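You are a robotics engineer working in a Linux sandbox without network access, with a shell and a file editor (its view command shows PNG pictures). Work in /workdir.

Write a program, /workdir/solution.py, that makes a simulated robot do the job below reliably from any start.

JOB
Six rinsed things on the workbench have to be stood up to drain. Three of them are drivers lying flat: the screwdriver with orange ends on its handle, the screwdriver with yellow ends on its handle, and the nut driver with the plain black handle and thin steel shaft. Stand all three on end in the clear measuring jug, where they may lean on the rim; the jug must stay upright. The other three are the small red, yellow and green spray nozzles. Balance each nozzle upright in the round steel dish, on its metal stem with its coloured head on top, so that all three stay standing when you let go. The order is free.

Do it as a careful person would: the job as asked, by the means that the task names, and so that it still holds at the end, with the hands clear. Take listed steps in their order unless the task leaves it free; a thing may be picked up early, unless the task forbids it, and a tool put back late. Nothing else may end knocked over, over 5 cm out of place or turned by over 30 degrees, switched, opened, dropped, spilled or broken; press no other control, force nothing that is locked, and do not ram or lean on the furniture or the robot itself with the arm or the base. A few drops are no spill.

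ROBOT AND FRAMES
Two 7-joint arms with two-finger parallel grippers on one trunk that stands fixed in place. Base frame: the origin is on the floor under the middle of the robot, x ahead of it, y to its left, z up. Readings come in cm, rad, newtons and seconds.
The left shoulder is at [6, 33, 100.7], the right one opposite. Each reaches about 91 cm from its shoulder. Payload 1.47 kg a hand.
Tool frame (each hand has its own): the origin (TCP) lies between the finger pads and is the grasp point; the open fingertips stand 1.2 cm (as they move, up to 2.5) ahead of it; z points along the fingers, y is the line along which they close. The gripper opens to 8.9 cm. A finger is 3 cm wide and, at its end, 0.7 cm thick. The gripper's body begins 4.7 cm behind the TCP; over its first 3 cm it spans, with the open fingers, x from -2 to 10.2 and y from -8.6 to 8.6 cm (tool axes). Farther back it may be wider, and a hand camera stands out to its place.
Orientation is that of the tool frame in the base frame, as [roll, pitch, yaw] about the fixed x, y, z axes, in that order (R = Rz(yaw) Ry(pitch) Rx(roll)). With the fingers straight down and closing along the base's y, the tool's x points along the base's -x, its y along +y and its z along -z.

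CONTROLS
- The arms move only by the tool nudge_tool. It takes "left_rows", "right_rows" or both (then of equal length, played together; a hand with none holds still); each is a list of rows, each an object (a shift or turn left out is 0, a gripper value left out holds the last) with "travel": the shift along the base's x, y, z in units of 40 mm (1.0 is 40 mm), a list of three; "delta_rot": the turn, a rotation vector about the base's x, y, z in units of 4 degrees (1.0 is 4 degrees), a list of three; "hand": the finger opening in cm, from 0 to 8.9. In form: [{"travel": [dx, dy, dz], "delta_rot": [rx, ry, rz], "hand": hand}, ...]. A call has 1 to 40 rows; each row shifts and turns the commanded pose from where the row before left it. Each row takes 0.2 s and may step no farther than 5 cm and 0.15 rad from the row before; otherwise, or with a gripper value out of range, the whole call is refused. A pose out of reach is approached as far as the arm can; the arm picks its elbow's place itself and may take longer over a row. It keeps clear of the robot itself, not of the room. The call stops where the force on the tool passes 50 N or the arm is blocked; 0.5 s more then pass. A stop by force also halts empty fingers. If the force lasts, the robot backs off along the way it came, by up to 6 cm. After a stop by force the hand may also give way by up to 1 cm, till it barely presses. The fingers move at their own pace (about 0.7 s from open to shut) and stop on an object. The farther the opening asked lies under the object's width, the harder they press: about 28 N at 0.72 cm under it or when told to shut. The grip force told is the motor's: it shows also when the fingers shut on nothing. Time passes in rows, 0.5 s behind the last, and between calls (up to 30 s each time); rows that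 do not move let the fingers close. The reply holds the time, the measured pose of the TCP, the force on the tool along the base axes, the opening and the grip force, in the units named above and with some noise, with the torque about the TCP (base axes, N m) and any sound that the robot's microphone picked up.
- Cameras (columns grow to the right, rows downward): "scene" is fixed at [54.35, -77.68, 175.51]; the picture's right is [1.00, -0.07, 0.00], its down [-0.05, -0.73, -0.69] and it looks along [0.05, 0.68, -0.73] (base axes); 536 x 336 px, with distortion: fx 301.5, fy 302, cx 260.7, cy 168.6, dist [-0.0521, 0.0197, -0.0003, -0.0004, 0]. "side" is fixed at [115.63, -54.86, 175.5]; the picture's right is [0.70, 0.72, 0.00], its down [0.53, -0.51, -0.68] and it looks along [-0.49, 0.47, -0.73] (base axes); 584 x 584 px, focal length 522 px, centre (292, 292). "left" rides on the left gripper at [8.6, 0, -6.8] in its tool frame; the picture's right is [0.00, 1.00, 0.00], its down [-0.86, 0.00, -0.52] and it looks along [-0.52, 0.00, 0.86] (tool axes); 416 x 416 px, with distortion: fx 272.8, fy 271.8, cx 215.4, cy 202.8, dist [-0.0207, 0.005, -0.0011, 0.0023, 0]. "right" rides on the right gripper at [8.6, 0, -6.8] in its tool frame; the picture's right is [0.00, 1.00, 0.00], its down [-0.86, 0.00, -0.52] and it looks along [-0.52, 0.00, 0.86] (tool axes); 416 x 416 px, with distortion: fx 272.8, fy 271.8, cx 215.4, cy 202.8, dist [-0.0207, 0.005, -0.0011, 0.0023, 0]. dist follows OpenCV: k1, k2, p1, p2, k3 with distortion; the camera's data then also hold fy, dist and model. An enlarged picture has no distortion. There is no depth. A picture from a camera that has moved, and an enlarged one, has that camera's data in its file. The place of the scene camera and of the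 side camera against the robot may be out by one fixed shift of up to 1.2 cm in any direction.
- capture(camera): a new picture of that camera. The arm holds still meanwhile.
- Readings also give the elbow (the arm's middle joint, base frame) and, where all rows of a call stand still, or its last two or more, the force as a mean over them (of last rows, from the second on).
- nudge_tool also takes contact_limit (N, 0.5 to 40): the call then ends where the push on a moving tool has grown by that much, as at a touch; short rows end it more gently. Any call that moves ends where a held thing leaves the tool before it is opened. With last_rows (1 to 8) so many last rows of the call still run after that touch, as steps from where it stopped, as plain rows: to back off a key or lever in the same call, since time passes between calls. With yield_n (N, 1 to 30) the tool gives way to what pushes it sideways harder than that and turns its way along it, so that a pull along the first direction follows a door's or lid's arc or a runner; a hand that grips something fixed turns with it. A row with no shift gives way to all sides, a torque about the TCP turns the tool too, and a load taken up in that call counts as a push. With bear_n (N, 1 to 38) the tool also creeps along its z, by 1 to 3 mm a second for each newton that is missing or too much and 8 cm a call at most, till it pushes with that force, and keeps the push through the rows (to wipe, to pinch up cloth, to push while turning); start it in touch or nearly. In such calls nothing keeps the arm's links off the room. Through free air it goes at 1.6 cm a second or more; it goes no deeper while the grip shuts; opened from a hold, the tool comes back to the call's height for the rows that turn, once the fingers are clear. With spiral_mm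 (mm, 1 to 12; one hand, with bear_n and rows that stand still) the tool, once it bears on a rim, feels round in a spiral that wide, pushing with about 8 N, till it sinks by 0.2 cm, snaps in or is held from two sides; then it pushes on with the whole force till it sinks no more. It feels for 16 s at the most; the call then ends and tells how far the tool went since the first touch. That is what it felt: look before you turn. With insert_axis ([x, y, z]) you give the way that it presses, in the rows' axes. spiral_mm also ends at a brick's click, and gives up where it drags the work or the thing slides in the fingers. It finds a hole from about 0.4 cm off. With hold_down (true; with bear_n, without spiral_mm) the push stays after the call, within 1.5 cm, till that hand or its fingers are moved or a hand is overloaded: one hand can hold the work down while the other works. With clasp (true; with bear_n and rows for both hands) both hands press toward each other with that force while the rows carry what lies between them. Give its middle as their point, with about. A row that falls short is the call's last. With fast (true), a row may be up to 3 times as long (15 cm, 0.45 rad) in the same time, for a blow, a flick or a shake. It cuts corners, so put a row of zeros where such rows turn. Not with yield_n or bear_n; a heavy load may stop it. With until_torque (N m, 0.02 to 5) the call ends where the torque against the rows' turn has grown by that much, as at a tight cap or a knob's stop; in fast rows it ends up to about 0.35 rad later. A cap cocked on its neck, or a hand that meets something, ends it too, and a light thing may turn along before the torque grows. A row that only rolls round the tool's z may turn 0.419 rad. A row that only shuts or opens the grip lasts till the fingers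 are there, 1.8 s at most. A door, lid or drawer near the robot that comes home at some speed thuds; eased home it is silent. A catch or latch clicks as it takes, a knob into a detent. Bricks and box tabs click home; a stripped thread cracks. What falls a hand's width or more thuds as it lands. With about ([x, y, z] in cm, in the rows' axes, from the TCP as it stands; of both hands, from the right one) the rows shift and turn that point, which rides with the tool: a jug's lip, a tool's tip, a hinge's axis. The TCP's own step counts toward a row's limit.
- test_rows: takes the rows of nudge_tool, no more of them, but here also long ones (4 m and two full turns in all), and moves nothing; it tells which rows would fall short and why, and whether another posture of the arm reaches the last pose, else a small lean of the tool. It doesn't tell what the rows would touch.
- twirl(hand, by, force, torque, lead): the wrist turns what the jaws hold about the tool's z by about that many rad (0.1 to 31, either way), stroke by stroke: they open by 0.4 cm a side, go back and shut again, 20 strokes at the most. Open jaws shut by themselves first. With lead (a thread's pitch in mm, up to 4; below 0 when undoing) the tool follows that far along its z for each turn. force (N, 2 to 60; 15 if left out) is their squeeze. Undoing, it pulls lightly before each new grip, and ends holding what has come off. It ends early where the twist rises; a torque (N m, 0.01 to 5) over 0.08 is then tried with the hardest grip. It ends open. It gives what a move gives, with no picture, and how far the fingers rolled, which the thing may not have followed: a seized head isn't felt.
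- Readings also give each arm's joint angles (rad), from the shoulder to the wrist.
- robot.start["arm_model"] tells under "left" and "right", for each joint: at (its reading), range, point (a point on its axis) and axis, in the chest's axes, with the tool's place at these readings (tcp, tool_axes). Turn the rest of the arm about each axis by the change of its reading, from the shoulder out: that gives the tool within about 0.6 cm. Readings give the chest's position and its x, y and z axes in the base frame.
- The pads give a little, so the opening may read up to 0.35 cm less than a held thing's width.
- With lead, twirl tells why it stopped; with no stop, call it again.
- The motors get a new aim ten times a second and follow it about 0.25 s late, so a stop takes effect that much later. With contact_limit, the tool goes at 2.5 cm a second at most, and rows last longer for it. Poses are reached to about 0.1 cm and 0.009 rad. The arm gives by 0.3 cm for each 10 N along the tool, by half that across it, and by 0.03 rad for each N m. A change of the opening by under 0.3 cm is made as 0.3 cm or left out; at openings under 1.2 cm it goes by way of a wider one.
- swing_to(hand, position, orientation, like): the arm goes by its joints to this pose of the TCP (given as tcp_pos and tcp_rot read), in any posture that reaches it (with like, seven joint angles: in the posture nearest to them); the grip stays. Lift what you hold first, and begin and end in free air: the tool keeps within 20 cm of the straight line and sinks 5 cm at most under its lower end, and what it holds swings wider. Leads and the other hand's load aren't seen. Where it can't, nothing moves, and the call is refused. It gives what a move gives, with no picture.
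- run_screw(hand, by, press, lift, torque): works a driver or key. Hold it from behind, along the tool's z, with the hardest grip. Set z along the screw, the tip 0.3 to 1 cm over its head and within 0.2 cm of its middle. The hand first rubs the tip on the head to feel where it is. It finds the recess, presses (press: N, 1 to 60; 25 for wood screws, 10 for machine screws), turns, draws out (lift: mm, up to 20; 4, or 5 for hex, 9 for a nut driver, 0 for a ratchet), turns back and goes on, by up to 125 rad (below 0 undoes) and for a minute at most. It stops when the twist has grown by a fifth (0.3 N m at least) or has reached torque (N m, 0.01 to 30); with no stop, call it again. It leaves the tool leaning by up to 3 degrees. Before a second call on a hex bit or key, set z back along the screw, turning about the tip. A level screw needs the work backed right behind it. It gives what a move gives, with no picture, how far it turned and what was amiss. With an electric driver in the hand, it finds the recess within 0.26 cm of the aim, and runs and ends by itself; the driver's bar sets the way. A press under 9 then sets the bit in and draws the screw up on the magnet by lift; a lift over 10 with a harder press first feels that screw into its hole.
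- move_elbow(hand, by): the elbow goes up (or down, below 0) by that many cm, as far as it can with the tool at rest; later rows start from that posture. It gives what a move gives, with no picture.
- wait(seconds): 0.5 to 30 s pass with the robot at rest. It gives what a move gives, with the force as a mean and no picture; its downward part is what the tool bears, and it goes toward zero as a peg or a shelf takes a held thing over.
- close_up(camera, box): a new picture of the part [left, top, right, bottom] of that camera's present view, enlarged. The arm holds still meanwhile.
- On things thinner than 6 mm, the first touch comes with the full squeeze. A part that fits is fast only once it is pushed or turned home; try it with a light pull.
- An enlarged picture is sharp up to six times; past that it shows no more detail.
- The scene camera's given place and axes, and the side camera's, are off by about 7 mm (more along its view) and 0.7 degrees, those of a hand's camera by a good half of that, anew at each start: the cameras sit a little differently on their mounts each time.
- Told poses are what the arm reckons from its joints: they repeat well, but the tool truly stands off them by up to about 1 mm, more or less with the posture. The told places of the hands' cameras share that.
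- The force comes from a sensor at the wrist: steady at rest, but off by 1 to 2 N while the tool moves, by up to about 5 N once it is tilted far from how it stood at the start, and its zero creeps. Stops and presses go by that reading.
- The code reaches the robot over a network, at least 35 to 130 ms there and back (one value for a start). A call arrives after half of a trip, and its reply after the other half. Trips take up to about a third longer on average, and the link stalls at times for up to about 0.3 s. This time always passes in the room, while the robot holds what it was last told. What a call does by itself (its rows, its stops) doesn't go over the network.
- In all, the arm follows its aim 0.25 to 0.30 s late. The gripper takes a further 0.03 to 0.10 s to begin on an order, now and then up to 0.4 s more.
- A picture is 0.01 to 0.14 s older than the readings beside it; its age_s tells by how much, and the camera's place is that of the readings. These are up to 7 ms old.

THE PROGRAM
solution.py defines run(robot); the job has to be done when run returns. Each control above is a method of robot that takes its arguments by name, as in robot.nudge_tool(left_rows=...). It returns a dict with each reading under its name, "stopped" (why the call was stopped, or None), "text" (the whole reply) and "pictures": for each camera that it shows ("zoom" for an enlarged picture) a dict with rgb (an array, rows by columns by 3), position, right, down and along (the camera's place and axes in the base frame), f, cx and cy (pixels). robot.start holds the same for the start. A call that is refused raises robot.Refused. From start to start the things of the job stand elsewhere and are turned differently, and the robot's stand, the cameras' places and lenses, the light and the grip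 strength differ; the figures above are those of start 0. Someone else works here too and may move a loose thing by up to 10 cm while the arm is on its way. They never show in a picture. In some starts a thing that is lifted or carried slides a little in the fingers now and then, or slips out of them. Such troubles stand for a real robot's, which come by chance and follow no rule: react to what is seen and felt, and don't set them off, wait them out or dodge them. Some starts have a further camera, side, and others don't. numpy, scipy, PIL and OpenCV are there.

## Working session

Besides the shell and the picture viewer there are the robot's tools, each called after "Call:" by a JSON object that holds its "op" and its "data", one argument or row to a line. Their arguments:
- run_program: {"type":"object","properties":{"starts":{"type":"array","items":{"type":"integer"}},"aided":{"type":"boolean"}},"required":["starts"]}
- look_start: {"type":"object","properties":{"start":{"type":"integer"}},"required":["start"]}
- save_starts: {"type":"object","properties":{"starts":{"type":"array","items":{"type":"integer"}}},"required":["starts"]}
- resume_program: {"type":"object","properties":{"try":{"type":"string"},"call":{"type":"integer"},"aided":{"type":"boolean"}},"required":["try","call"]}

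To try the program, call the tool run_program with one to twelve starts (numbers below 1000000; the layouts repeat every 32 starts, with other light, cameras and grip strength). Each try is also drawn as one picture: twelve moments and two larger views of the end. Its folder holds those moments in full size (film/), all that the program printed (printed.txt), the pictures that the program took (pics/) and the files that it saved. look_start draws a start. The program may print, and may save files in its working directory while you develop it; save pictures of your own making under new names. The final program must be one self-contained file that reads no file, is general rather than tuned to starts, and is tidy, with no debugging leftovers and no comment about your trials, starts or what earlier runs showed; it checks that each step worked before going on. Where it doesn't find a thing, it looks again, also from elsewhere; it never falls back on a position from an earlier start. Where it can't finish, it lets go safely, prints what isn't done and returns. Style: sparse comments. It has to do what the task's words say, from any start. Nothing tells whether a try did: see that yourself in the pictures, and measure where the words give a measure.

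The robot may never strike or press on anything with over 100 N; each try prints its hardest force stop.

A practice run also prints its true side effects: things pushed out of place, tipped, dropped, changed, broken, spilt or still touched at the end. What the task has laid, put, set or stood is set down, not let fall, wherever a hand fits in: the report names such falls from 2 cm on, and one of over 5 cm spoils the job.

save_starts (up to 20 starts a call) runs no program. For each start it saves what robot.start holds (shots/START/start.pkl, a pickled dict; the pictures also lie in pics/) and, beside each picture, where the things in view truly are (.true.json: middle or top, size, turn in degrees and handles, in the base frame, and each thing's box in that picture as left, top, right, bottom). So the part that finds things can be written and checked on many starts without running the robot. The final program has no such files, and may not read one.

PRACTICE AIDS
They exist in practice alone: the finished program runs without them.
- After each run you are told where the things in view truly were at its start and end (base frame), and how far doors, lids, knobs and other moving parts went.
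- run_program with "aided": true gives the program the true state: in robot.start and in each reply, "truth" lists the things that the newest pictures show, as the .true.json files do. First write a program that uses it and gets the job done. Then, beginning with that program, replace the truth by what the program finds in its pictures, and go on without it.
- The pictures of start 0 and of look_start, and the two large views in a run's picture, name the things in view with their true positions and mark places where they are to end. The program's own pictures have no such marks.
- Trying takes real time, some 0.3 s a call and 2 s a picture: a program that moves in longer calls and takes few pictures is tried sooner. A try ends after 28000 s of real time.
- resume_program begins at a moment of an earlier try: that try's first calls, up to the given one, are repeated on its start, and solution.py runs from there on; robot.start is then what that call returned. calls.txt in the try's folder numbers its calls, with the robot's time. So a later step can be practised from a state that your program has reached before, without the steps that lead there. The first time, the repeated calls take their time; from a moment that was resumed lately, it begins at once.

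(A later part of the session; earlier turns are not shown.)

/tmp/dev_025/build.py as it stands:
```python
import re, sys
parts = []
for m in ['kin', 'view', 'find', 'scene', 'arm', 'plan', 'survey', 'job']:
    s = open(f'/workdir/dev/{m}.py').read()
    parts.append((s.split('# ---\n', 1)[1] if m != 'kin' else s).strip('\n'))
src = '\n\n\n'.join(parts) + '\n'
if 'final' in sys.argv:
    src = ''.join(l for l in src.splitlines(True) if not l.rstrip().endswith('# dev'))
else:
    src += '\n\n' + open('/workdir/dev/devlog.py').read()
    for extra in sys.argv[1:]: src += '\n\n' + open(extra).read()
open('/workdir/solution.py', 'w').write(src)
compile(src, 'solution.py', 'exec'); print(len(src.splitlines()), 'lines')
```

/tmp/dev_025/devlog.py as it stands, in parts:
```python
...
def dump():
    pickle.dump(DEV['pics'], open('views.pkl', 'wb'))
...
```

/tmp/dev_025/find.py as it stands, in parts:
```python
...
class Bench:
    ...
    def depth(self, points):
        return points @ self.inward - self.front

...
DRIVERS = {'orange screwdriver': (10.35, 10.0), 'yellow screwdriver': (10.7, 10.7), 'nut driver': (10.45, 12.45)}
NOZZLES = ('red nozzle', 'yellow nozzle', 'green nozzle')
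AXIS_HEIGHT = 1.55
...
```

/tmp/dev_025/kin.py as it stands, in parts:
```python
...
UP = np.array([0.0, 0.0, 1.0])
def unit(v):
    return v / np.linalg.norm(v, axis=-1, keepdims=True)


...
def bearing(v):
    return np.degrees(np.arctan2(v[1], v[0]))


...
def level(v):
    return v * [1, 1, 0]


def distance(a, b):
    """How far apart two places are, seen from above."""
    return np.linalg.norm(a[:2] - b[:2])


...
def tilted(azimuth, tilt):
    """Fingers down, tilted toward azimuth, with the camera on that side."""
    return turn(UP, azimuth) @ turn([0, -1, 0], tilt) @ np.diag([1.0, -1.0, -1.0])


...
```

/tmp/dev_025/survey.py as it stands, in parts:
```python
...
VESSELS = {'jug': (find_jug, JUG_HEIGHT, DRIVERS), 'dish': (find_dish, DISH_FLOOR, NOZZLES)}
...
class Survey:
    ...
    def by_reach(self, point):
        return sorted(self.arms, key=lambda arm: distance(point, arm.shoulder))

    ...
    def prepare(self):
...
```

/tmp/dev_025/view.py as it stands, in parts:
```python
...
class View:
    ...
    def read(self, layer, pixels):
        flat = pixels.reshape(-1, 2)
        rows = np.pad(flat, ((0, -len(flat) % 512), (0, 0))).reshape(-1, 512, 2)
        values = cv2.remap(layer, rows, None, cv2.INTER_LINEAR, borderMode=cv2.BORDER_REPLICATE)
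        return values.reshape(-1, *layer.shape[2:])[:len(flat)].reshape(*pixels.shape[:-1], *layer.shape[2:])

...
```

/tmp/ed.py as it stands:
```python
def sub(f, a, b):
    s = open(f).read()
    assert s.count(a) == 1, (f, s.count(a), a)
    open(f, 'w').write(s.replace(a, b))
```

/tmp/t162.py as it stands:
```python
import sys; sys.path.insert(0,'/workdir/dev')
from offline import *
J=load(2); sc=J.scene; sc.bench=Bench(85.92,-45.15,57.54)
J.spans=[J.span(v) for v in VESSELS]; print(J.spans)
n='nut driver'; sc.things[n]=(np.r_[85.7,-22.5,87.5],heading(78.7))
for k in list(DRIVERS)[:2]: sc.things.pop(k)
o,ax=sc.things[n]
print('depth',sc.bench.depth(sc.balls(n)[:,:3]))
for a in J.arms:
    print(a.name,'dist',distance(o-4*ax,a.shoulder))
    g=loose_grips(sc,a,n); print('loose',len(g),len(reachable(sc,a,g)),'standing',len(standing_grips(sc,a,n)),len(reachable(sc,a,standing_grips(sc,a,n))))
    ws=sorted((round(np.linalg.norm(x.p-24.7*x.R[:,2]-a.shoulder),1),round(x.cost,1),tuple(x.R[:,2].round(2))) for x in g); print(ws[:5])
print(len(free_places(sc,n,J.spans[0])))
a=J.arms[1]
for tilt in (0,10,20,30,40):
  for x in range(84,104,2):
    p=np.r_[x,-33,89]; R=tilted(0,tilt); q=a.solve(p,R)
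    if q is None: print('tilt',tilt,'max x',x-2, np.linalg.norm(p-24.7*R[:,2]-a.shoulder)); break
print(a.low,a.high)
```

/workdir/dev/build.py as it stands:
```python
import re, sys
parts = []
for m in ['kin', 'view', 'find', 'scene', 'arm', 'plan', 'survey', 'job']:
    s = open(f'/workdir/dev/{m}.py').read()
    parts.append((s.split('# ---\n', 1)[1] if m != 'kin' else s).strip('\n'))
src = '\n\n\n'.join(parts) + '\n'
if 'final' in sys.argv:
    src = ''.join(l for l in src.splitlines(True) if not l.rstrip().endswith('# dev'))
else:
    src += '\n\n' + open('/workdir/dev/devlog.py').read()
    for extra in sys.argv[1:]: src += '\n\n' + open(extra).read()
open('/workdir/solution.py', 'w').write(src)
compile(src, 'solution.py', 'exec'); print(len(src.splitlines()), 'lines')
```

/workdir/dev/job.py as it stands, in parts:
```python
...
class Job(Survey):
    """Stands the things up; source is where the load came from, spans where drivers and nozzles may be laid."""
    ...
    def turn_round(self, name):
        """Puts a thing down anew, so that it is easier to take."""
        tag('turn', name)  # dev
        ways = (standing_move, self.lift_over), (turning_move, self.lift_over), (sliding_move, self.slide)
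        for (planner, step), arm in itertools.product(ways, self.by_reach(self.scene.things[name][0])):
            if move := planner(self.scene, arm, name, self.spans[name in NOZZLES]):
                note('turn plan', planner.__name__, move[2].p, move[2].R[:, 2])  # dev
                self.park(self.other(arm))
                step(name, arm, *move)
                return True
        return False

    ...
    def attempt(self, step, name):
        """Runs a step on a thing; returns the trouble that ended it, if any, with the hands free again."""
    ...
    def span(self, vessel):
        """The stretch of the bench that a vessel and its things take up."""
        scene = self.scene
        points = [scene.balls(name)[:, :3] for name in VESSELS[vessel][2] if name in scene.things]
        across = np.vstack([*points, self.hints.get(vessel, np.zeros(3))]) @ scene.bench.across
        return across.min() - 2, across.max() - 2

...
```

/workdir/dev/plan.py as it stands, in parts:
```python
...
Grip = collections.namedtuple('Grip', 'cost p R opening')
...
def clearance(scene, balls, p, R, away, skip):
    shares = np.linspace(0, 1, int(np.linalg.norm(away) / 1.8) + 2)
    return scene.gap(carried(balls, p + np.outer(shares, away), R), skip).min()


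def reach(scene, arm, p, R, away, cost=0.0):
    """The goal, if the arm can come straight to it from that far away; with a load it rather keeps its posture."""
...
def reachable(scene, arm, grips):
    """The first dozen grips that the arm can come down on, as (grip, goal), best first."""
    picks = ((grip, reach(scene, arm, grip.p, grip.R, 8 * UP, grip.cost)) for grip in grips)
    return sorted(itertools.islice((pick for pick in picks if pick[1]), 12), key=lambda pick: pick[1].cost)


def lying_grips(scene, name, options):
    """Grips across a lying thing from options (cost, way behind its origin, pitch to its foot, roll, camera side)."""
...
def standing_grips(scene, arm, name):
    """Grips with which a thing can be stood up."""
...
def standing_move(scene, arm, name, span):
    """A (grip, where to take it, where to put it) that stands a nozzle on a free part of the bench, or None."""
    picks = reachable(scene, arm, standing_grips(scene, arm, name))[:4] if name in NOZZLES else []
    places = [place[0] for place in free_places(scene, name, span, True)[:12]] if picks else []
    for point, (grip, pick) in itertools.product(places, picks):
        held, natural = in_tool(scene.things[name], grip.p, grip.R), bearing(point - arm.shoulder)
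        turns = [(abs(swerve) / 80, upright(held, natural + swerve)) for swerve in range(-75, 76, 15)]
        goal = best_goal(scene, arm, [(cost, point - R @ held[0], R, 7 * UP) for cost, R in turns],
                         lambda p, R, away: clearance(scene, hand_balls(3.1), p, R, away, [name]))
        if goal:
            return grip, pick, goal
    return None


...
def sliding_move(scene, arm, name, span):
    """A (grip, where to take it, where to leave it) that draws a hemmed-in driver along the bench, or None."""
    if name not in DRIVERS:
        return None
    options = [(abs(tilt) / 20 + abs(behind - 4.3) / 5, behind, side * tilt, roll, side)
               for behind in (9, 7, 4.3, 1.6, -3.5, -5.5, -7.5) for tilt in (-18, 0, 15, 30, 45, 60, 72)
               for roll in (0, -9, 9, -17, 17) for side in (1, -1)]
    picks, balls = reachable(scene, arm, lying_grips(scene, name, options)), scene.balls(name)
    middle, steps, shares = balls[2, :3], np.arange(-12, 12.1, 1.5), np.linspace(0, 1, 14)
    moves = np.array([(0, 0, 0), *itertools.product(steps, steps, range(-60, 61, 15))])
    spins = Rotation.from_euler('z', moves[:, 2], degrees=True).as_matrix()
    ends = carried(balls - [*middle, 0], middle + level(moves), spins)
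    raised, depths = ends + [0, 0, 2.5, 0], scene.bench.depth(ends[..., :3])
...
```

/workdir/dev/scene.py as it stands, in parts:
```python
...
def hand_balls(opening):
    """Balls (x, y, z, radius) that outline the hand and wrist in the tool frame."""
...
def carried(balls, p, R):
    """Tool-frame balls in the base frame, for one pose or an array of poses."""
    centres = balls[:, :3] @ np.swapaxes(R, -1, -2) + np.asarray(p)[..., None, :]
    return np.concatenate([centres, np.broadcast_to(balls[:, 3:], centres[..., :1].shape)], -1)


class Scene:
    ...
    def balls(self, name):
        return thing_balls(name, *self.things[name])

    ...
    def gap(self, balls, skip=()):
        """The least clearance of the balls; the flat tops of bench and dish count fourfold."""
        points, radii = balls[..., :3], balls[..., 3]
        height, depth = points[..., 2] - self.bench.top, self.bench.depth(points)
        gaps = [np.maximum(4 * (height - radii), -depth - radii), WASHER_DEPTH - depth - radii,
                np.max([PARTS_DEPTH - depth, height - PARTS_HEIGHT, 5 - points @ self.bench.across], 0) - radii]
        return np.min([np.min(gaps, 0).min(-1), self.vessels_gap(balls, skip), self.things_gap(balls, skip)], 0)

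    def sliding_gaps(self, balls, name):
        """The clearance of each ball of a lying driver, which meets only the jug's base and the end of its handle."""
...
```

```bash
cd /workdir; grep -n -E 'TROUBLE|== |TRUE cross|shift|saw' runs/026_start166/log.txt | cut -c1-190 | sed -n 8,45p; echo; grep -n -E 'TROUBLE|== (take|turn|carry)|TRUE.*(driver|jug)|turn plan|shift' runs/027_start160/log.txt | cut -c1-150 | head -30
```

```text
54:  74.1 #33 saw {'ora': ([65.3, 28.9, 180.6], 0.86), 'nut': ([69.2, 36.1, 0.9], 1.25), 'jug': ([67.3, 9.4, 151.1], 1.54), 'dis': ([75.7, -13.1], 1.27), 'yel': ([66.0, 45.0, 191.0], 0.83)}
55:  74.1 #33 == locate jug
62:  99.4 #37 saw {'ora': ([65.3, 28.7, 182.0], 0.82), 'nut': ([69.2, 36.0, -0.4], 1.24), 'jug': ([67.6, 9.6, 153.4], 1.7), 'dis': ([76.1, -12.8], 1.03)}
66:  99.4 #37 == locate orange screwdriver
70: 106.7 #40 saw {'ora': ([65.3, 28.9, 180.1], 1.02), 'yel': ([65.9, 44.8, 192.3], 0.95), 'nut': ([69.2, 36.1, -1.3], 1.28), 'jug': ([73.6, 27.7, 351.1], 0.36)}
71: 106.7 #40 == take orange screwdriver [61.84 28.91 88.71] [ 0.  0. -1.] q [ 0.07  0.3  -0.    1.65 -0.    1.18  0.07]
76: 114.3 #44 shift [ 0.02 -0.2  -0.  ] 1.94 0.75476015
80: 121.6 #47    TRUE cross screwdriver [65.2 28.9 87.6] -180.0 6
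83: 125.4 #50    TRUE cross screwdriver [63.3 27.8 87.8] -165.0 6
85: 126.6 #51    TRUE cross screwdriver [63.4 27.7 87.5] -166.0 0
87: 129.0 #52 == locate orange screwdriver
92: 133.3 #56 saw {'ora': ([63.5, 27.8, 193.7], 0.94), 'yel': ([66.0, 44.8, 192.1], 0.94), 'nut': ([69.3, 36.1, -1.2], 1.14), 'jug': ([60.4, 43.6, 333.1], 0.25)}
93: 133.3 #56 == locate orange screwdriver
97: 138.5 #59 saw {'ora': ([63.5, 27.8, 193.7], 0.91), 'yel': ([66.0, 44.9, 192.4], 0.92), 'nut': ([69.2, 36.2, -3.1], 1.17), 'jug': ([67.3, 27.3, 143.5], 0.24)}
98: 138.5 #59 == take orange screwdriver [71.45 29.77 88.76] [ 0.84  0.2  -0.5 ] q [ 0.05  0.29 -0.01  1.94 -2.    0.26  2.16]
103: 148.1 #63 shift [ 0.14 -0.03 -0.  ] 0.14 0.2478991
104: 148.1 #63 TROUBLE orange screwdriver the orange screwdriver was not where it had been
106: 151.2 #64 == locate orange screwdriver
111: 157.7 #68 saw {'ora': ([63.5, 27.8, 193.7], 0.93), 'yel': ([66.0, 44.8, 192.0], 0.93), 'nut': ([69.2, 36.2, -1.3], 1.14), 'jug': ([60.5, 43.6, 327.8], 0.22)}
112: 157.7 #68 == take orange screwdriver [55.24 25.48 89.37] [ 0.45  0.25 -0.86] q [ 0.31 -0.14 -0.05  2.32 -0.65  0.65  0.92]
117: 165.5 #72 shift [-0.07 -0.05 -0.  ] 0.4 0.8141848
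119: 169.0 #73    TRUE cross screwdriver [70.2 24.3 87.5] -162.0 0
126: 181.2 #80 == locate orange screwdriver
131: 185.8 #84 saw {'ora': ([70.3, 24.5, 197.5], 0.91), 'yel': ([66.0, 44.8, 192.2], 0.88), 'jug': ([67.5, 9.7, 152.5], 0.99)}
135: 191.8 #87 saw {'ora': ([70.3, 24.4, 198.0], 1.04), 'yel': ([66.0, 44.7, 192.5], 0.84), 'nut': ([69.2, 36.1, -1.6], 1.32), 'jug': ([67.6, 9.6, 153.4], 0.63)}
136: 191.8 #87 == locate yellow screwdriver
140: 197.9 #90 saw {'ora': ([70.3, 24.6, 196.4], 0.88), 'yel': ([65.9, 44.9, 191.1], 0.99), 'nut': ([69.2, 36.1, 0.6], 1.23)}
141: 197.9 #90 == take yellow screwdriver [59.86 44.33 89.4 ] [ 0.31 -0.23 -0.92] q [-0.36  0.11  0.05  1.98  0.41  0.86 -0.32]
146: 205.3 #94 shift [ 0.11 -0.   -0.  ] 0.43 0.66728795
157: 219.3 #102 == locate yellow screwdriver
162: 223.7 #106 saw {'ora': ([70.3, 24.7, 196.3], 0.88), 'yel': ([65.4, 44.3, 198.2], 0.98), 'nut': ([69.2, 36.3, -0.9], 1.24)}
163: 223.7 #106 == locate yellow screwdriver
167: 228.6 #109 saw {'ora': ([70.2, 24.7, 196.4], 0.89), 'yel': ([65.4, 44.3, 198.0], 0.99), 'nut': ([69.2, 36.2, -0.2], 1.23)}
168: 228.6 #109 == locate yellow screwdriver
172: 233.5 #112 saw {'ora': ([70.3, 24.7, 196.5], 0.88), 'yel': ([65.4, 44.3, 198.3], 0.98), 'nut': ([69.2, 36.2, -0.3], 1.22)}
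173: 233.5 #112 == locate nut driver
177: 239.0 #115 saw {'ora': ([70.3, 24.6, 197.3], 0.96), 'yel': ([65.5, 44.3, 199.5], 0.95), 'nut': ([69.2, 36.1, -0.1], 1.26), 'jug': ([74.9, 30.4, -1.1], 0.39)}
178: 239.0 #115 == locate nut driver

3: 164.0 #1    TRUE cross screwdriver [76.5 19.3 87.2] -10.0 101
4: 164.0 #1    TRUE measuring jug [75.7 13.7 93.2] 65.0 0
5: 164.0 #1    TRUE flat screwdriver [75.  35.  87.5] 0.0 0
6: 164.0 #1    TRUE nut driver [65.9 51.9 87.5] 75.0 0
84: 275.7 #44 == take nut driver [64.31 45.64 89.1 ] [ 0.07  0.28 -0.96] q [-0.08  0.34 -0.05  1.64 -0.3   1.07 -1.82]
88: 277.9 #47 shift [ 0.32  0.55 -0.  ] 1.3 1.23
92: 285.4 #50    TRUE nut driver [66.  51.9 87.5] 75.0 1
97: 287.6 #53 == carry nut driver 0.86 [ 0.88  0.08 -0.47] [ 0.45  0.51 -0.13  1.13 -0.65  0.58  0.76]
133: 331.4 #70    TRUE nut driver [78.4 11.2 97.8] 164.0 77
164: 368.0 #86 == take yellow screwdriver [67.41 35.19 89.1 ] [ 0.29 -0.   -0.96] q [ 0.41  0.31 -0.51  1.77  0.24  0.81  2.94]
168: 370.1 #89 shift [-0.53 -0.04 -0.  ] 0.94 0.61430657
176: 381.1 #95 == carry yellow screwdriver 1.18 [ 0.54 -0.84 -0.11] [-0.2   0.24  0.1   1.44  1.48  1.09 -1.57]
207: 427.1 #110    TRUE measuring jug [75.7 13.7 93.3] 65.0 0
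209: 427.1 #110    TRUE nut driver [78.3 11.3 97.8] 165.0 76
211: 428.2 #111    TRUE measuring jug [75.7 13.8 93.3] 65.0 0
215: 429.3 #112    TRUE flat screwdriver [73.8 15.9 96.9] -79.0 97
216: 429.3 #112    TRUE nut driver [78.3 11.2 97.8] 163.0 76
239: 453.0 #124 == turn orange screwdriver
240: 453.0 #124 turn plan sliding_move [64.52 25.43 89.12] [ 0.28  0.12 -0.95]
241: 453.0 #124 == take orange screwdriver [67.06 20.94 89.12] [ 0.31 -0.03 -0.95] q [-0.08  0.31  0.32  1.76 -0.18  0.79 -2.94]
249: 468.1 #129 shift [-0.43 -0.01 -0.  ] 0.8 0.50714755
253: 475.7 #132    TRUE cross screwdriver [76.4 19.3 87.3] -10.0 98
255: 477.6 #134    TRUE cross screwdriver [76.4 19.3 87.4] -11.0 98
257: 481.0 #135    TRUE cross screwdriver [73.4 28.6 87.5] 19.0 98
259: 482.2 #136    TRUE cross screwdriver [73.4 28.6 87.2] 20.0 101
277: 511.6 #145 == take orange screwdriver [65.85 25.96 89.1 ] [ 0.27  0.11 -0.96] q [ 0.19  0.26 -0.03  1.78 -0.2   0.86 -2.46]
281: 513.8 #148 shift [-0.37 -0.29 -0.  ] 0.41 0.6190492
285: 521.0 #151    TRUE cross screwdriver [73.4 28.7 87.2] 19.0 101
290: 523.2 #154 == carry orange screwdriver 1.28 [ 0.91  0.41 -0.11] [ 0.77  0.24 -0.1   1.44 -1.47  1.09  1.56]
326: 573.6 #171    TRUE cross screwdriver [72.7 10.6 96.4] 51.0 77
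```

```bash
cd /workdir/dev; cat >> /tmp/t162.py <<'E'
mv=sliding_move(sc,a,n,J.spans[0]); print(mv and (mv[0],mv[2].p))
options = [(abs(tilt) / 20 + abs(behind - 4.3) / 5, behind, side * tilt, roll, side)
               for behind in (9, 7, 4.3, 1.6, -3.5, -5.5, -7.5) for tilt in (-18, 0, 15, 30, 45, 60, 72)
               for roll in (0, -9, 9, -17, 17) for side in (1, -1)]
g=lying_grips(sc,n,options)
for a in J.arms:
    ws=sorted((round(np.linalg.norm(x.p-24.7*x.R[:,2]-a.shoulder),1),round(x.cost,1),str(x.R[:,2].round(2)),str(x.p)) for x in g); print(len(reachable(sc,a,g)),ws[:3])
E
python /tmp/t162.py | tail -6 | cut -c1-400
```

```text
tilt 30 max x 88 72.28325549545852
tilt 40 max x 92 72.46525233916195
[-3.05 -2.02 -3.05 -0.05 -3.05 -1.66 -3.05] [3.05 2.06 3.05 3.16 3.05 3.11 3.05]
None
0 [(np.float64(84.5), np.float64(8.7), '[ 0.06 -0.73 -0.68]', '[ 86.79 -14.01  89.44]'), (np.float64(84.8), np.float64(8.3), '[ 0.06 -0.73 -0.68]', '[ 86.4  -15.98  89.44]'), (np.float64(85.2), np.float64(7.9), '[ 0.06 -0.73 -0.68]', '[ 86.01 -17.94  89.44]')]
0 [(np.float64(71.4), np.float64(7.9), '[ 0.34  0.65 -0.68]', '[ 85.6  -19.97  89.44]'), (np.float64(71.8), np.float64(8.3), '[ 0.34  0.65 -0.68]', '[ 85.99 -18.01  89.44]'), (np.float64(72.1), np.float64(8.7), '[ 0.34  0.65 -0.68]', '[ 86.39 -16.04  89.44]')]
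```

```bash
cd /workdir/dev; cat >> plan.py <<'E'


def raking_move(scene, arm, name, span):
    """A (grip, where to lower the fingers, where to pull them) that rakes in a driver from too far off, or None."""
    (origin, axis), balls, hand = scene.things[name], scene.balls(name), hand_balls(1.3)
    out, least = unit(level(origin - arm.shoulder)), np.minimum(scene.sliding_gaps(balls, name) - 0.1, 0.3)
    if name not in DRIVERS or distance(origin - 4 * axis, arm.shoulder) < 74:
        return None
    for pull, behind, tilt, beyond in itertools.product((8, 5), (4, 2.5, 1), (35, 45, 55), (3.5, 4.5, 5.5)):
        R, shifts = tilted(bearing(out), tilt), np.outer(np.arange(pull + 1), -out)
        p = origin - behind * axis + beyond * out + (0.4 - AXIS_HEIGHT) * UP + R @ [1.5, 0, -2.5]
        path = carried(balls, shifts, np.eye(3))
        if (scene.bench.depth(path[-1, :7, :3]).min() > 4 and (scene.sliding_gaps(path, name) > least).all()
                and clearance(scene, hand, p, R, 8 * UP, []) > 0.3
                and scene.gap(carried(hand, p + shifts[:, None] + [0 * UP, 8 * UP], R), [name]).min() > 0.3):
            pick, goal = (reach(scene, arm, point, R, 8 * UP) for point in (p, p + shifts[-1]))
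            if pick and goal:
                return Grip(0, p, R, 1.3), pick, goal
    return None
E
cat > /tmp/e1.py <<'E'
import sys; sys.path.insert(0,'/tmp')
from ed import sub
sub('job.py','''        ways = (standing_move, self.lift_over), (turning_move, self.lift_over), (sliding_move, self.slide)
        for (planner, step), arm in itertools.product(ways, self.by_reach(self.scene.things[name][0])):
''','''        ways = [(standing_move, self.lift_over)] if name in NOZZLES else []
        ways += [(turning_move, self.lift_over)]
        ways += [(sliding_move, self.slide), (raking_move, self.slide)] if name in DRIVERS else []
        for (planner, step), arm in itertools.product(ways, self.by_reach(self.scene.things[name][0])):
''')
sub('job.py','''        ways = [(standing_move, self.lift_over)] if name in NOZZLES else []
        ways += [(turning_move, self.lift_over)]
        ways += [(sliding_move, self.slide), (raking_move, self.slide)] if name in DRIVERS else []
        for (planner, step), arm in itertools.product(ways, self.by_reach(self.scene.things[name][0])):
''','''        planners = (standing_move, turning_move) if name in NOZZLES else (turning_move, sliding_move, raking_move)
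        for planner, arm in itertools.product(planners, self.by_reach(self.scene.things[name][0])):
''')
sub('job.py',"                step(name, arm, *move)\n","                (self.slide if planner in (sliding_move, raking_move) else self.lift_over)(name, arm, *move)\n")
sub('plan.py',"    if name not in DRIVERS or distance(origin - 4","    if distance(origin - 4")
sub('plan.py','''    if name not in DRIVERS:
        return None
    options = [(abs(tilt) / 20''','''    options = [(abs(tilt) / 20''')
sub('plan.py',"standing_grips(scene, arm, name))[:4] if name in NOZZLES else []","standing_grips(scene, arm, name))[:4]")
E
python /tmp/e1.py; cat >> /tmp/t162.py <<'E'
for a in J.arms:
    mv=raking_move(sc,a,n,J.spans[0]); print(mv and (mv[0].p,mv[0].R[:,2],mv[2].p))
E
python /tmp/t162.py | tail -2 | cut -c1-400; python build.py; sed -n '50,58p' /workdir/runs/025_start162/calls.txt
```

```text
None
(array([ 88.77, -23.05,  89.26]), array([ 0.57,  0.07, -0.82]), array([ 80.84, -24.09,  89.26]))
1886 lines
50 144.8 s wait
51 144.8 s capture
52 147.2 s test_rows
53 150.5 s nudge_tool
54 153.4 s nudge_tool
55 157.5 s nudge_tool
56 161.0 s nudge_tool
57 163.2 s nudge_tool
58 164.3 s wait
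```

Call:
{"op": "resume_program", "data": {
  "try": "025_start162",
  "call": 55,
  "aided": true
}}

```text
start 162: the program ran to its end; ended at 846 s after 350 calls; force stops 0; side effects: none; picture: runs/028_start162/film.png
truly, at the start (base frame, cm): cross screwdriver middle [70.0, -29.0, 87.5], turned -45.0 degrees; measuring jug middle [62.0, -41.1, 93.2], turned 52.0 degrees; flat screwdriver middle [74.3, -24.7, 87.5], turned -45.0 degrees; nut driver middle [83.2, -8.0, 87.5], turned 52.0 degrees; spray nozzle middle [24.2, -76.1, 87.5], turned 58.0 degrees; steel parts dish middle [47.7, -58.5, 88.1], turned -21.0 degrees; spray nozzle middle [15.1, -78.1, 87.5], turned 158.0 degrees; spray nozzle middle [28.9, -55.1, 87.5], turned -109.0 degrees
truly, at the end (base frame, cm): cross screwdriver middle [59.4, -39.1, 96.3], turned -63.0 degrees; measuring jug middle [61.9, -41.1, 93.2], turned 51.0 degrees; flat screwdriver middle [64.1, -42.8, 97.0], turned 157.0 degrees; nut driver middle [58.2, -45.7, 97.8], turned 47.0 degrees; spray nozzle middle [49.9, -56.9, 88.9], turned 154.0 degrees; steel parts dish middle [47.7, -58.5, 88.1], turned -21.0 degrees; spray nozzle middle [47.5, -61.2, 88.9], turned 134.0 degrees; spray nozzle middle [44.7, -57.7, 88.9], turned -177.0 degrees; on button middle [67.5, -62.1, 121.4], slid to -0.0 (shut 0.0, open 0.4); off button middle [67.5, -62.1, 119.4], slid to -0.0 (shut 0.0, open 0.4); wheel middle [67.9, -58.4, 96.2], turned to -0.0 degrees (shut 0.0, open 360.0)
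truly, parts that move: on button slides from 0 (shut) to 4 (open) mm: -0 at the start, -0 to -0 on the way, -0 at the end; off button slides from 0 (shut) to 4 (open) mm: -0 at the start, -0 to -0 on the way, -0 at the end; wheel turns from 0 (shut) to 360 (open) degrees: -0 at the start, -0 to -0 on the way, -0 at the end; warning tag turns from 0 (shut) to 80 (open) degrees: -0 at the start, -0 to -0 on the way, -0 at the end; coupler sleeve slides from 0 (shut) to 5 (open) mm: -0 at the start, -0 to -0 on the way, -0 at the end; pressure knob turns from 0 (shut) to 330 (open) degrees: 0 at the start, 0 to 0 on the way, 0 at the end
nut driver: the nut driver was not where it had been
All six things stand.
```

```bash
cd /workdir; grep -n -E 'TROUBLE|== (take|turn|carry)|TRUE.*(nut|jug)|turn plan|shift' runs/028_start162/log.txt | cut -c1-150 | head -40
```

```text
4: 158.6 #1    TRUE measuring jug [ 62.  -41.1  93.2] 52.0 0
6: 158.6 #1    TRUE nut driver [ 85.9 -21.7  86.9] 79.0 157
77: 264.4 #42 == take yellow screwdriver [ 68.82 -19.17  89.1 ] [ 0.2  -0.21 -0.96] q [ 0.34  0.49 -0.05  1.42 -0.27  1.11 -1.94]
85: 269.2 #46 shift [-0.26  0.38 -0.  ] 0.39 0.6134032
93: 278.6 #52 == carry yellow screwdriver 0.48 [ 0.76 -0.46 -0.46] [-0.   -0.1  -0.08  1.88 -0.95  0.51  1.03]
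157: 354.9 #84 == take orange screwdriver [ 64.22 -23.1   89.1 ] [ 0.2  -0.21 -0.96] q [ 0.29  0.29 -0.04  1.71 -0.29  1.01 -1.95]
163: 357.7 #87 shift [-0.27  0.37 -0.  ] 0.88 0.6055161
171: 366.8 #93 == carry orange screwdriver 0.99 [ 0.64 -0.76 -0.11] [ 0.41 -0.26  0.02  1.98 -1.49  1.28  1.64]
203: 411.6 #108    TRUE measuring jug [ 62.  -41.   93.3] 52.0 1
207: 412.7 #109    TRUE measuring jug [ 62.  -41.1  93.3] 51.0 1
212: 413.7 #110    TRUE measuring jug [ 61.9 -41.1  93.2] 51.0 0
234: 435.5 #122 == turn nut driver
235: 435.5 #122 turn plan raking_move [ 80.8  -24.13  89.28] [ 0.57  0.07 -0.82]
236: 435.5 #122 == take nut driver [ 88.73 -23.09  89.28] [ 0.57  0.07 -0.82] q [ 0.12  1.04  0.    0.69  0.01  0.8  -0.02]
241: 445.5 #126 shift [ 0.38 -0.1  -0.  ] 0.28 0.73
247: 457.2 #132    TRUE nut driver [ 84.5 -21.7  86.9] 81.0 176
256: 466.7 #138 == turn nut driver
257: 466.7 #138 turn plan raking_move [ 79.16 -25.59  89.28] [ 0.57  0.08 -0.82]
258: 466.7 #138 == take nut driver [ 87.09 -24.53  89.28] [ 0.57  0.08 -0.82] q [ 0.1   0.89  0.01  0.95  0.02  0.69 -0.05]
263: 475.6 #142 shift [ 0.48  1.78 -0.  ] 0.5 0.97
264: 475.6 #142 TROUBLE nut driver the nut driver was not where it had been
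280: 491.8 #150 == turn nut driver
281: 491.8 #150 turn plan raking_move [ 79.18 -25.61  89.28] [ 0.57  0.08 -0.82]
282: 491.8 #150 == take nut driver [ 87.11 -24.55  89.28] [ 0.57  0.08 -0.82] q [ 0.09  0.89  0.01  0.95  0.02  0.69 -0.05]
287: 501.0 #154 shift [ 0.55  1.71 -0.  ] 0.33 0.95
294: 512.5 #160    TRUE nut driver [ 83.7 -21.7  87. ] 80.0 167
297: 515.9 #162    TRUE nut driver [ 84.3 -21.8  86.9] 83.0 157
304: 520.6 #166 == turn nut driver
305: 520.6 #166 turn plan raking_move [ 79.07 -25.76  89.28] [ 0.57  0.08 -0.82]
306: 520.6 #166 == take nut driver [ 87.   -24.71  89.28] [ 0.57  0.08 -0.82] q [ 0.09  0.89  0.01  0.97  0.02  0.68 -0.05]
311: 530.2 #170 shift [ 0.46  1.74 -0.  ] 0.67 0.99
318: 542.9 #176    TRUE nut driver [ 83.4 -21.9  86.9] 81.0 176
321: 543.9 #177    TRUE nut driver [ 83.4 -21.8  86.9] 81.0 176
329: 551.0 #182 == turn nut driver
330: 551.0 #182 turn plan sliding_move [ 74.41 -25.42  89.53] [ 0.29  0.03 -0.96]
331: 551.0 #182 == take nut driver [ 81.76 -26.76  89.53] [ 0.29 -0.04 -0.96] q [ 0.11  0.97 -0.02  0.65 -0.06  1.23 -1.31]
336: 560.2 #186 shift [ 0.14 -0.13 -0.  ] 0.8 1.11
340: 567.6 #189    TRUE nut driver [ 83.3 -21.8  86.9] 81.0 176
343: 573.9 #192    TRUE nut driver [ 74.5 -20.2  86.9] 95.0 176
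359: 594.6 #201 == take nut driver [ 74.41 -26.58  89.44] [ 0.12  0.18 -0.98] q [0.01 0.69 0.04 1.08 0.16 1.24 1.48]
```

```bash
cd /workdir; sed -n '241,252p;287,300p;311,323p' runs/028_start162/log.txt | cut -c1-260
```

```text
 445.5 #126 shift [ 0.38 -0.1  -0.  ] 0.28 0.73
 448.2 #127   r nudge [ 88.73 -23.08  92.79] w 1.32 g 0.0 F [-0.4 -0.9 -0.3] T [16. -6. 10.]  
 451.8 #128   r nudge [ 88.74 -23.05  89.33] w 1.32 g 0.0 F [-0.3 -1.2 -0.2] T [20. -3. 13.]  
 452.8 #129   r nudge [ 88.75 -23.05  89.33] w 0.0 g 16.8 F [-0.3 -1.  -0.3] T [18. -4. 11.]  
 454.7 #131   r nudge [ 88.74 -23.06  89.49] w 0.0 g 16.7 F [-0.3 -0.9 -0.5] T [17. -6. 10.]  
 457.2 #132   r nudge [ 85.9  -23.25  90.1 ] w 0.0 g 16.3 F [-0.2 -1.  -0.5] T [19. -7. 10.] stopped in row 10 (right hand): the force on the tool changed by as much as was asked; the commanded pose now lies on the row's line, as far along as the tool got 
 457.2 #132    TRUE nut driver [ 84.5 -21.7  86.9] 81.0 176
 458.2 #133   r nudge [ 85.89 -23.23  90.09] w 1.27 g 0.3 F [-0.5 -0.9 -0.8] T [ 17. -12.   9.]  
 460.6 #134   r nudge [ 85.86 -23.21  98.17] w 1.27 g 0.1 F [-0.4 -1.1 -0.8] T [ 18. -10.  11.]  
 460.6 #134 == locate nut driver
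 460.6 #134 route 0 1 0.8
 463.5 #135   r nudge [ 74.43 -24.65 115.27] w 1.27 g 0.1 F [-0.4 -0.6 -0.4] T [11. -6.  6.]  
 501.0 #154 shift [ 0.55  1.71 -0.  ] 0.33 0.95
 503.8 #155   r nudge [ 87.11 -24.53  92.8 ] w 1.25 g 0.1 F [-0.4 -1.  -0.7] T [17. -7. 10.]  
 507.4 #156   r nudge [ 87.1  -24.47  89.33] w 1.25 g 0.1 F [-0.6 -0.5 -0.5] T [11. -9.  7.]  
 508.4 #157   r nudge [ 87.12 -24.45  89.3 ] w 0.0 g 18.1 F [-0.1 -1.  -0.7] T [17. -5. 10.]  
 510.2 #159   r nudge [ 87.12 -24.46  89.55] w 0.0 g 17.8 F [-0.6 -1.  -0.8] T [ 17. -13.  11.]  
 512.5 #160   r nudge [ 84.88 -24.73  89.99] w 0.0 g 17.7 F [-0.5 -1.2 -0.5] T [ 17. -10.  11.] stopped in row 9 (right hand): the force on the tool changed by as much as was asked; the commanded pose now lies on the row's line, as far along as the tool got 
 512.5 #160    TRUE cross screwdriver [ 59.4 -39.1  96.3] -64.0 99
 512.5 #160    TRUE nut driver [ 83.7 -21.7  87. ] 80.0 167
 513.5 #161   r nudge [ 84.9  -24.72  90.15] w 1.27 g 0.0 F [ 1.  -1.5  1.6] T [17. -5. 10.]  
 515.9 #162   r nudge [ 84.84 -24.69  98.07] w 1.27 g 0.1 F [-0.1 -1.1 -1.1] T [19. -7. 12.]  
 515.9 #162    TRUE nut driver [ 84.3 -21.8  86.9] 83.0 157
 515.9 #162 == locate nut driver
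 515.9 #162 route 0 1 0.8
 518.1 #163   r nudge [ 73.57 -25.98 115.34] w 1.27 g 0.1 F [-0.5 -0.5  0.1] T [10. -4.  4.]  
 530.2 #170 shift [ 0.46  1.74 -0.  ] 0.67 0.99
 533.0 #171   r nudge [ 87.02 -24.72  92.79] w 1.25 g 0.1 F [-0.3 -0.8 -0.7] T [15. -7.  8.]  
 536.6 #172   r nudge [ 87.06 -24.78  89.29] w 1.25 g 0.1 F [-0.4 -1.1  0. ] T [18. -3. 12.]  
 538.4 #173   r nudge [ 87.06 -24.78  89.3 ] w 0.0 g 18.2 F [-0.5 -0.9 -0.6] T [ 16. -10.   9.]  
 540.4 #175   r nudge [ 87.08 -24.66  89.4 ] w 0.0 g 17.9 F [-0.5 -1.  -1.1] T [ 17. -14.  10.]  
 542.9 #176   r nudge [ 84.28 -24.91  90.43] w 0.0 g 18.3 F [-0.4 -1.4 -0.7] T [21. -8. 14.] stopped in row 10 (right hand): the force on the tool changed by as much as was asked; the commanded pose now lies on the row's line, as far along as the tool got 
 542.9 #176    TRUE cross screwdriver [ 59.4 -39.2  96.3] -65.0 99
 542.9 #176    TRUE nut driver [ 83.4 -21.9  86.9] 81.0 176
 543.9 #177   r nudge [ 84.4  -24.96  90.51] w 1.27 g 0.0 F [ 0.9 -1.4  1.5] T [ 16. -13.   8.]  
 543.9 #177    TRUE cross screwdriver [ 59.5 -39.2  96.3] -65.0 99
 543.9 #177    TRUE nut driver [ 83.4 -21.8  86.9] 81.0 176
 546.3 #178   r nudge [ 84.27 -24.88  98.18] w 1.27 g 0.2 F [ 0.  -1.  -0.9] T [18. -6. 11.]  
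 546.3 #178 == locate nut driver
```

```bash
cd /workdir/dev; python - <<'E'
s=open('plan.py').read()
i=s.index('def raking_move')
s=s[:i]+'''def raking_move(scene, arm, name, span):
    """A (grip, where to lower the fingers, where to pull them) that rakes in a far driver by its shaft, or None."""
    (origin, axis), balls, hand = scene.things[name], scene.balls(name), hand_balls(1.3)
    out, least = unit(level(origin - arm.shoulder)), np.minimum(scene.sliding_gaps(balls, name) - 0.1, 0.3)
    if distance(origin - 4 * axis, arm.shoulder) < 74:
        return None
    # The driver swings about the end of its handle as it comes.
    swing = np.outer((balls[:, :3] - balls[6, :3]) @ axis / 11, [1, 1, 0, 0])
    for pull, ahead, tilt, beyond in itertools.product((7, 4), (2, 3.5), (35, 45, 55), (2, 3)):
        R, shifts = tilted(bearing(out), tilt), np.outer(np.arange(pull + 1), -out)
        p = origin + ahead * axis + beyond * out + (0.3 - AXIS_HEIGHT) * UP + R @ [1.5, 0, -2.5]
        path = balls + np.pad(shifts, [(0, 0), (0, 1)])[:, None] * swing
        if (scene.bench.depth(path[-1, :7, :3]).min() > 4 and (scene.sliding_gaps(path, name) > least).all()
                and clearance(scene, hand, p, R, 8 * UP, []) > 0.3
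                and scene.gap(carried(hand, p + shifts[:, None] + [0 * UP, 8 * UP], R), [name]).min() > 0.3):
            pick, goal = (reach(scene, arm, point, R, 8 * UP) for point in (p, p + shifts[-1]))
            if pick and goal:
                return Grip(0, p, R, 1.3), pick, goal
    return None
'''
open('plan.py','w').write(s)
E
python /tmp/t162.py | tail -2 | cut -c1-400; python build.py;  wc -l ../runs/028_start162/calls.txt; grep -n -E ' 43[3-6]\.' ../runs/028_start162/calls.txt
```

```text
None
(array([ 88.86, -20.17,  89.16]), array([ 0.57,  0.07, -0.82]), array([ 81.92, -21.09,  89.16]))
1888 lines
405 ../runs/028_start162/calls.txt
177:177 434.5 s nudge_tool
178:178 435.5 s wait
179:179 435.6 s capture
```

```bash
cd /workdir/dev; cat > exp5.py <<'E'
def run(robot):
    job = Job(robot)
    try:
        job.prepare()
        job.spans = [job.span(v) for v in VESSELS]
        for _ in range(4):
            if 'nut driver' not in job.done: job.attempt(job.stand, 'nut driver')
        print(job.done)
    finally:
        dump()
E
python build.py exp5.py
```

```text
1900 lines
```

Call:
{"op": "resume_program", "data": {
  "try": "028_start162",
  "call": 177,
  "aided": true
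}}

```text
start 162: the program ran to its end; ended at 695 s after 115 calls; force stops 0; side effects: none; picture: runs/029_start162/film.png
truly, at the start (base frame, cm): cross screwdriver middle [70.0, -29.0, 87.5], turned -45.0 degrees; measuring jug middle [62.0, -41.1, 93.2], turned 52.0 degrees; flat screwdriver middle [74.3, -24.7, 87.5], turned -45.0 degrees; nut driver middle [83.2, -8.0, 87.5], turned 52.0 degrees; spray nozzle middle [24.2, -76.1, 87.5], turned 58.0 degrees; steel parts dish middle [47.7, -58.5, 88.1], turned -21.0 degrees; spray nozzle middle [15.1, -78.1, 87.5], turned 158.0 degrees; spray nozzle middle [28.9, -55.1, 87.5], turned -109.0 degrees
truly, at the end (base frame, cm): cross screwdriver middle [59.8, -39.0, 96.3], turned -61.0 degrees; measuring jug middle [62.0, -41.1, 93.2], turned 52.0 degrees; flat screwdriver middle [64.2, -42.7, 97.0], turned 160.0 degrees; nut driver middle [57.7, -45.4, 97.6], turned 48.0 degrees; spray nozzle middle [24.2, -76.1, 87.5], turned 58.0 degrees; steel parts dish middle [47.7, -58.5, 88.1], turned -21.0 degrees; spray nozzle middle [15.1, -78.1, 87.5], turned 158.0 degrees; spray nozzle middle [28.9, -55.1, 87.5], turned -109.0 degrees; off button middle [67.5, -62.1, 119.4], slid to -0.0 (shut 0.0, open 0.4); on button middle [67.5, -62.1, 121.4], slid to -0.0 (shut 0.0, open 0.4); wheel middle [67.9, -58.4, 96.2], turned to -0.0 degrees (shut 0.0, open 360.0); warning tag middle [62.5, -77.4, 109.9], turned to -0.0 degrees (shut 0.0, open 80.0); relief valve middle [84.2, -54.3, 114.4], turned -45.0 degrees; coupler sleeve middle [91.0, -38.9, 120.9], slid to -0.0 (shut 0.0, open 0.5); brass blanking plug middle [86.2, -53.1, 120.8], turned -45.0 degrees; new valve middle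 [76.0, -42.2, 86.9], turned 20.0 degrees
truly, parts that move: on button slides from 0 (shut) to 4 (open) mm: -0 at the start, -0 to -0 on the way, -0 at the end; off button slides from 0 (shut) to 4 (open) mm: -0 at the start, -0 to -0 on the way, -0 at the end; wheel turns from 0 (shut) to 360 (open) degrees: -0 at the start, -0 to -0 on the way, -0 at the end; warning tag turns from 0 (shut) to 80 (open) degrees: -0 at the start, -0 to -0 on the way, -0 at the end; coupler sleeve slides from 0 (shut) to 5 (open) mm: -0 at the start, -0 to -0 on the way, -0 at the end; pressure knob turns from 0 (shut) to 330 (open) degrees: 0 at the start, 0 to 0 on the way, 0 at the end
nut driver: it slipped out of the fingers
{'yellow screwdriver', 'nut driver', 'orange screwdriver'}
```

```bash
cd /workdir; grep -n -E 'TROUBLE|== (take|turn|carry)|TRUE.*(nut|jug|valve)|turn plan|shift|stopped' runs/029_start162/log.txt | cut -c1-150 | head -40
```

```text
4: 436.3 #1    TRUE measuring jug [ 62.  -41.1  93.2] 52.0 0
6: 436.3 #1    TRUE nut driver [ 85.9 -21.7  86.9] 79.0 157
68: 523.3 #38 == turn nut driver
69: 523.3 #38 turn plan raking_move [ 81.96 -21.12  89.19] [ 0.57  0.07 -0.82]
70: 523.3 #38 == take nut driver [ 88.9  -20.21  89.19] [ 0.57  0.07 -0.82] q [ 0.16  1.07 -0.01  0.64 -0.01  0.81  0.03]
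75: 533.0 #42 shift [ 0.02 -0.06 -0.  ] 2.26 0.9
81: 547.0 #48    TRUE nut driver [ 81.3 -20.5  87.5] 69.0 0
83: 548.4 #49    TRUE nut driver [ 81.1 -20.6  87.5] 70.0 0
98: 567.9 #57 == take nut driver [ 78.38 -26.5   89.44] [ 0.19  0.12 -0.98] q [0.05 0.85 0.03 0.83 0.09 1.27 1.95]
102: 570.1 #60 shift [ 0.17  0.51 -0.  ] 2.07 1.2
106: 578.2 #63    TRUE nut driver [ 80.9 -20.5  87.5] 69.0 1
111: 580.3 #66 == carry nut driver 1.1 [0.86 0.51 0.02] [-0.76 -0.26 -0.01  2.07  1.64  1.32 -1.75]
113: 587.5 #67   r nudge [ 77.59 -29.74 100.56] w 0.0 g 16.2 F [-0.5 -0.2 -0.2] T [ 7. -7.  3.] stopped in row 13 (right hand): the held thing left th
114: 587.5 #67    TRUE nut driver [ 79.8 -23.8  87.5] 80.0 0
115: 587.5 #67 TROUBLE nut driver it slipped out of the fingers
144: 622.0 #80 == take nut driver [ 78.09 -29.97  89.44] [ 0.17  0.14 -0.98] q [-0.02  0.86  0.03  0.81  0.12  1.3   1.74]
148: 624.0 #83 shift [ 0.2   0.32 -0.  ] 2.26 1.2
152: 631.4 #86    TRUE nut driver [ 79.6 -23.8  87.5] 79.0 0
157: 633.5 #89 == carry nut driver 1.09 [0.86 0.51 0.02] [-0.76 -0.27 -0.01  2.07  1.64  1.32 -1.75]
199: 687.4 #108   r nudge [ 55.76 -46.17 103.89] w 3.2 g 21.9 F [ 0.  -2.5 -0.3] T [ 6.  4. 37.] stopped in row 27 (right hand): the force on the tool
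208: 689.5 #110    TRUE nut driver [ 57.7 -45.5  97.6] 52.0 98
210: 691.9 #112    TRUE nut driver [ 57.7 -45.4  97.6] 48.0 99
```

```bash
cd /workdir/dev; timeout 560 python offline.py 0 1 2 3 4 5 6 7 8 9 10 11 12 13 14 15 > /tmp/o1.txt 2>&1 & timeout 560 python /workdir/dev/offline.py 16 17 18 19 20 21 22 23 24 25 26 27 28 29 30 31 > /tmp/o2.txt 2>&1; wait; cat /tmp/o1.txt /tmp/o2.txt | grep -E 'NO PLAN|Error|NOWATCH' | cut -c1-220; cat /tmp/o1.txt /tmp/o2.txt | wc -l; cd /workdir/dev; python build.py; cat sum.sh
```

```text
32
1888 lines
#!/bin/bash
# brief log of a run
grep -vE "^ *[0-9.]+ #[0-9]+   [lr] (nudge|wait)|HELD|  off|route|saw|head |== locate" $1/log.txt | cut -c1-${2:-170}
```

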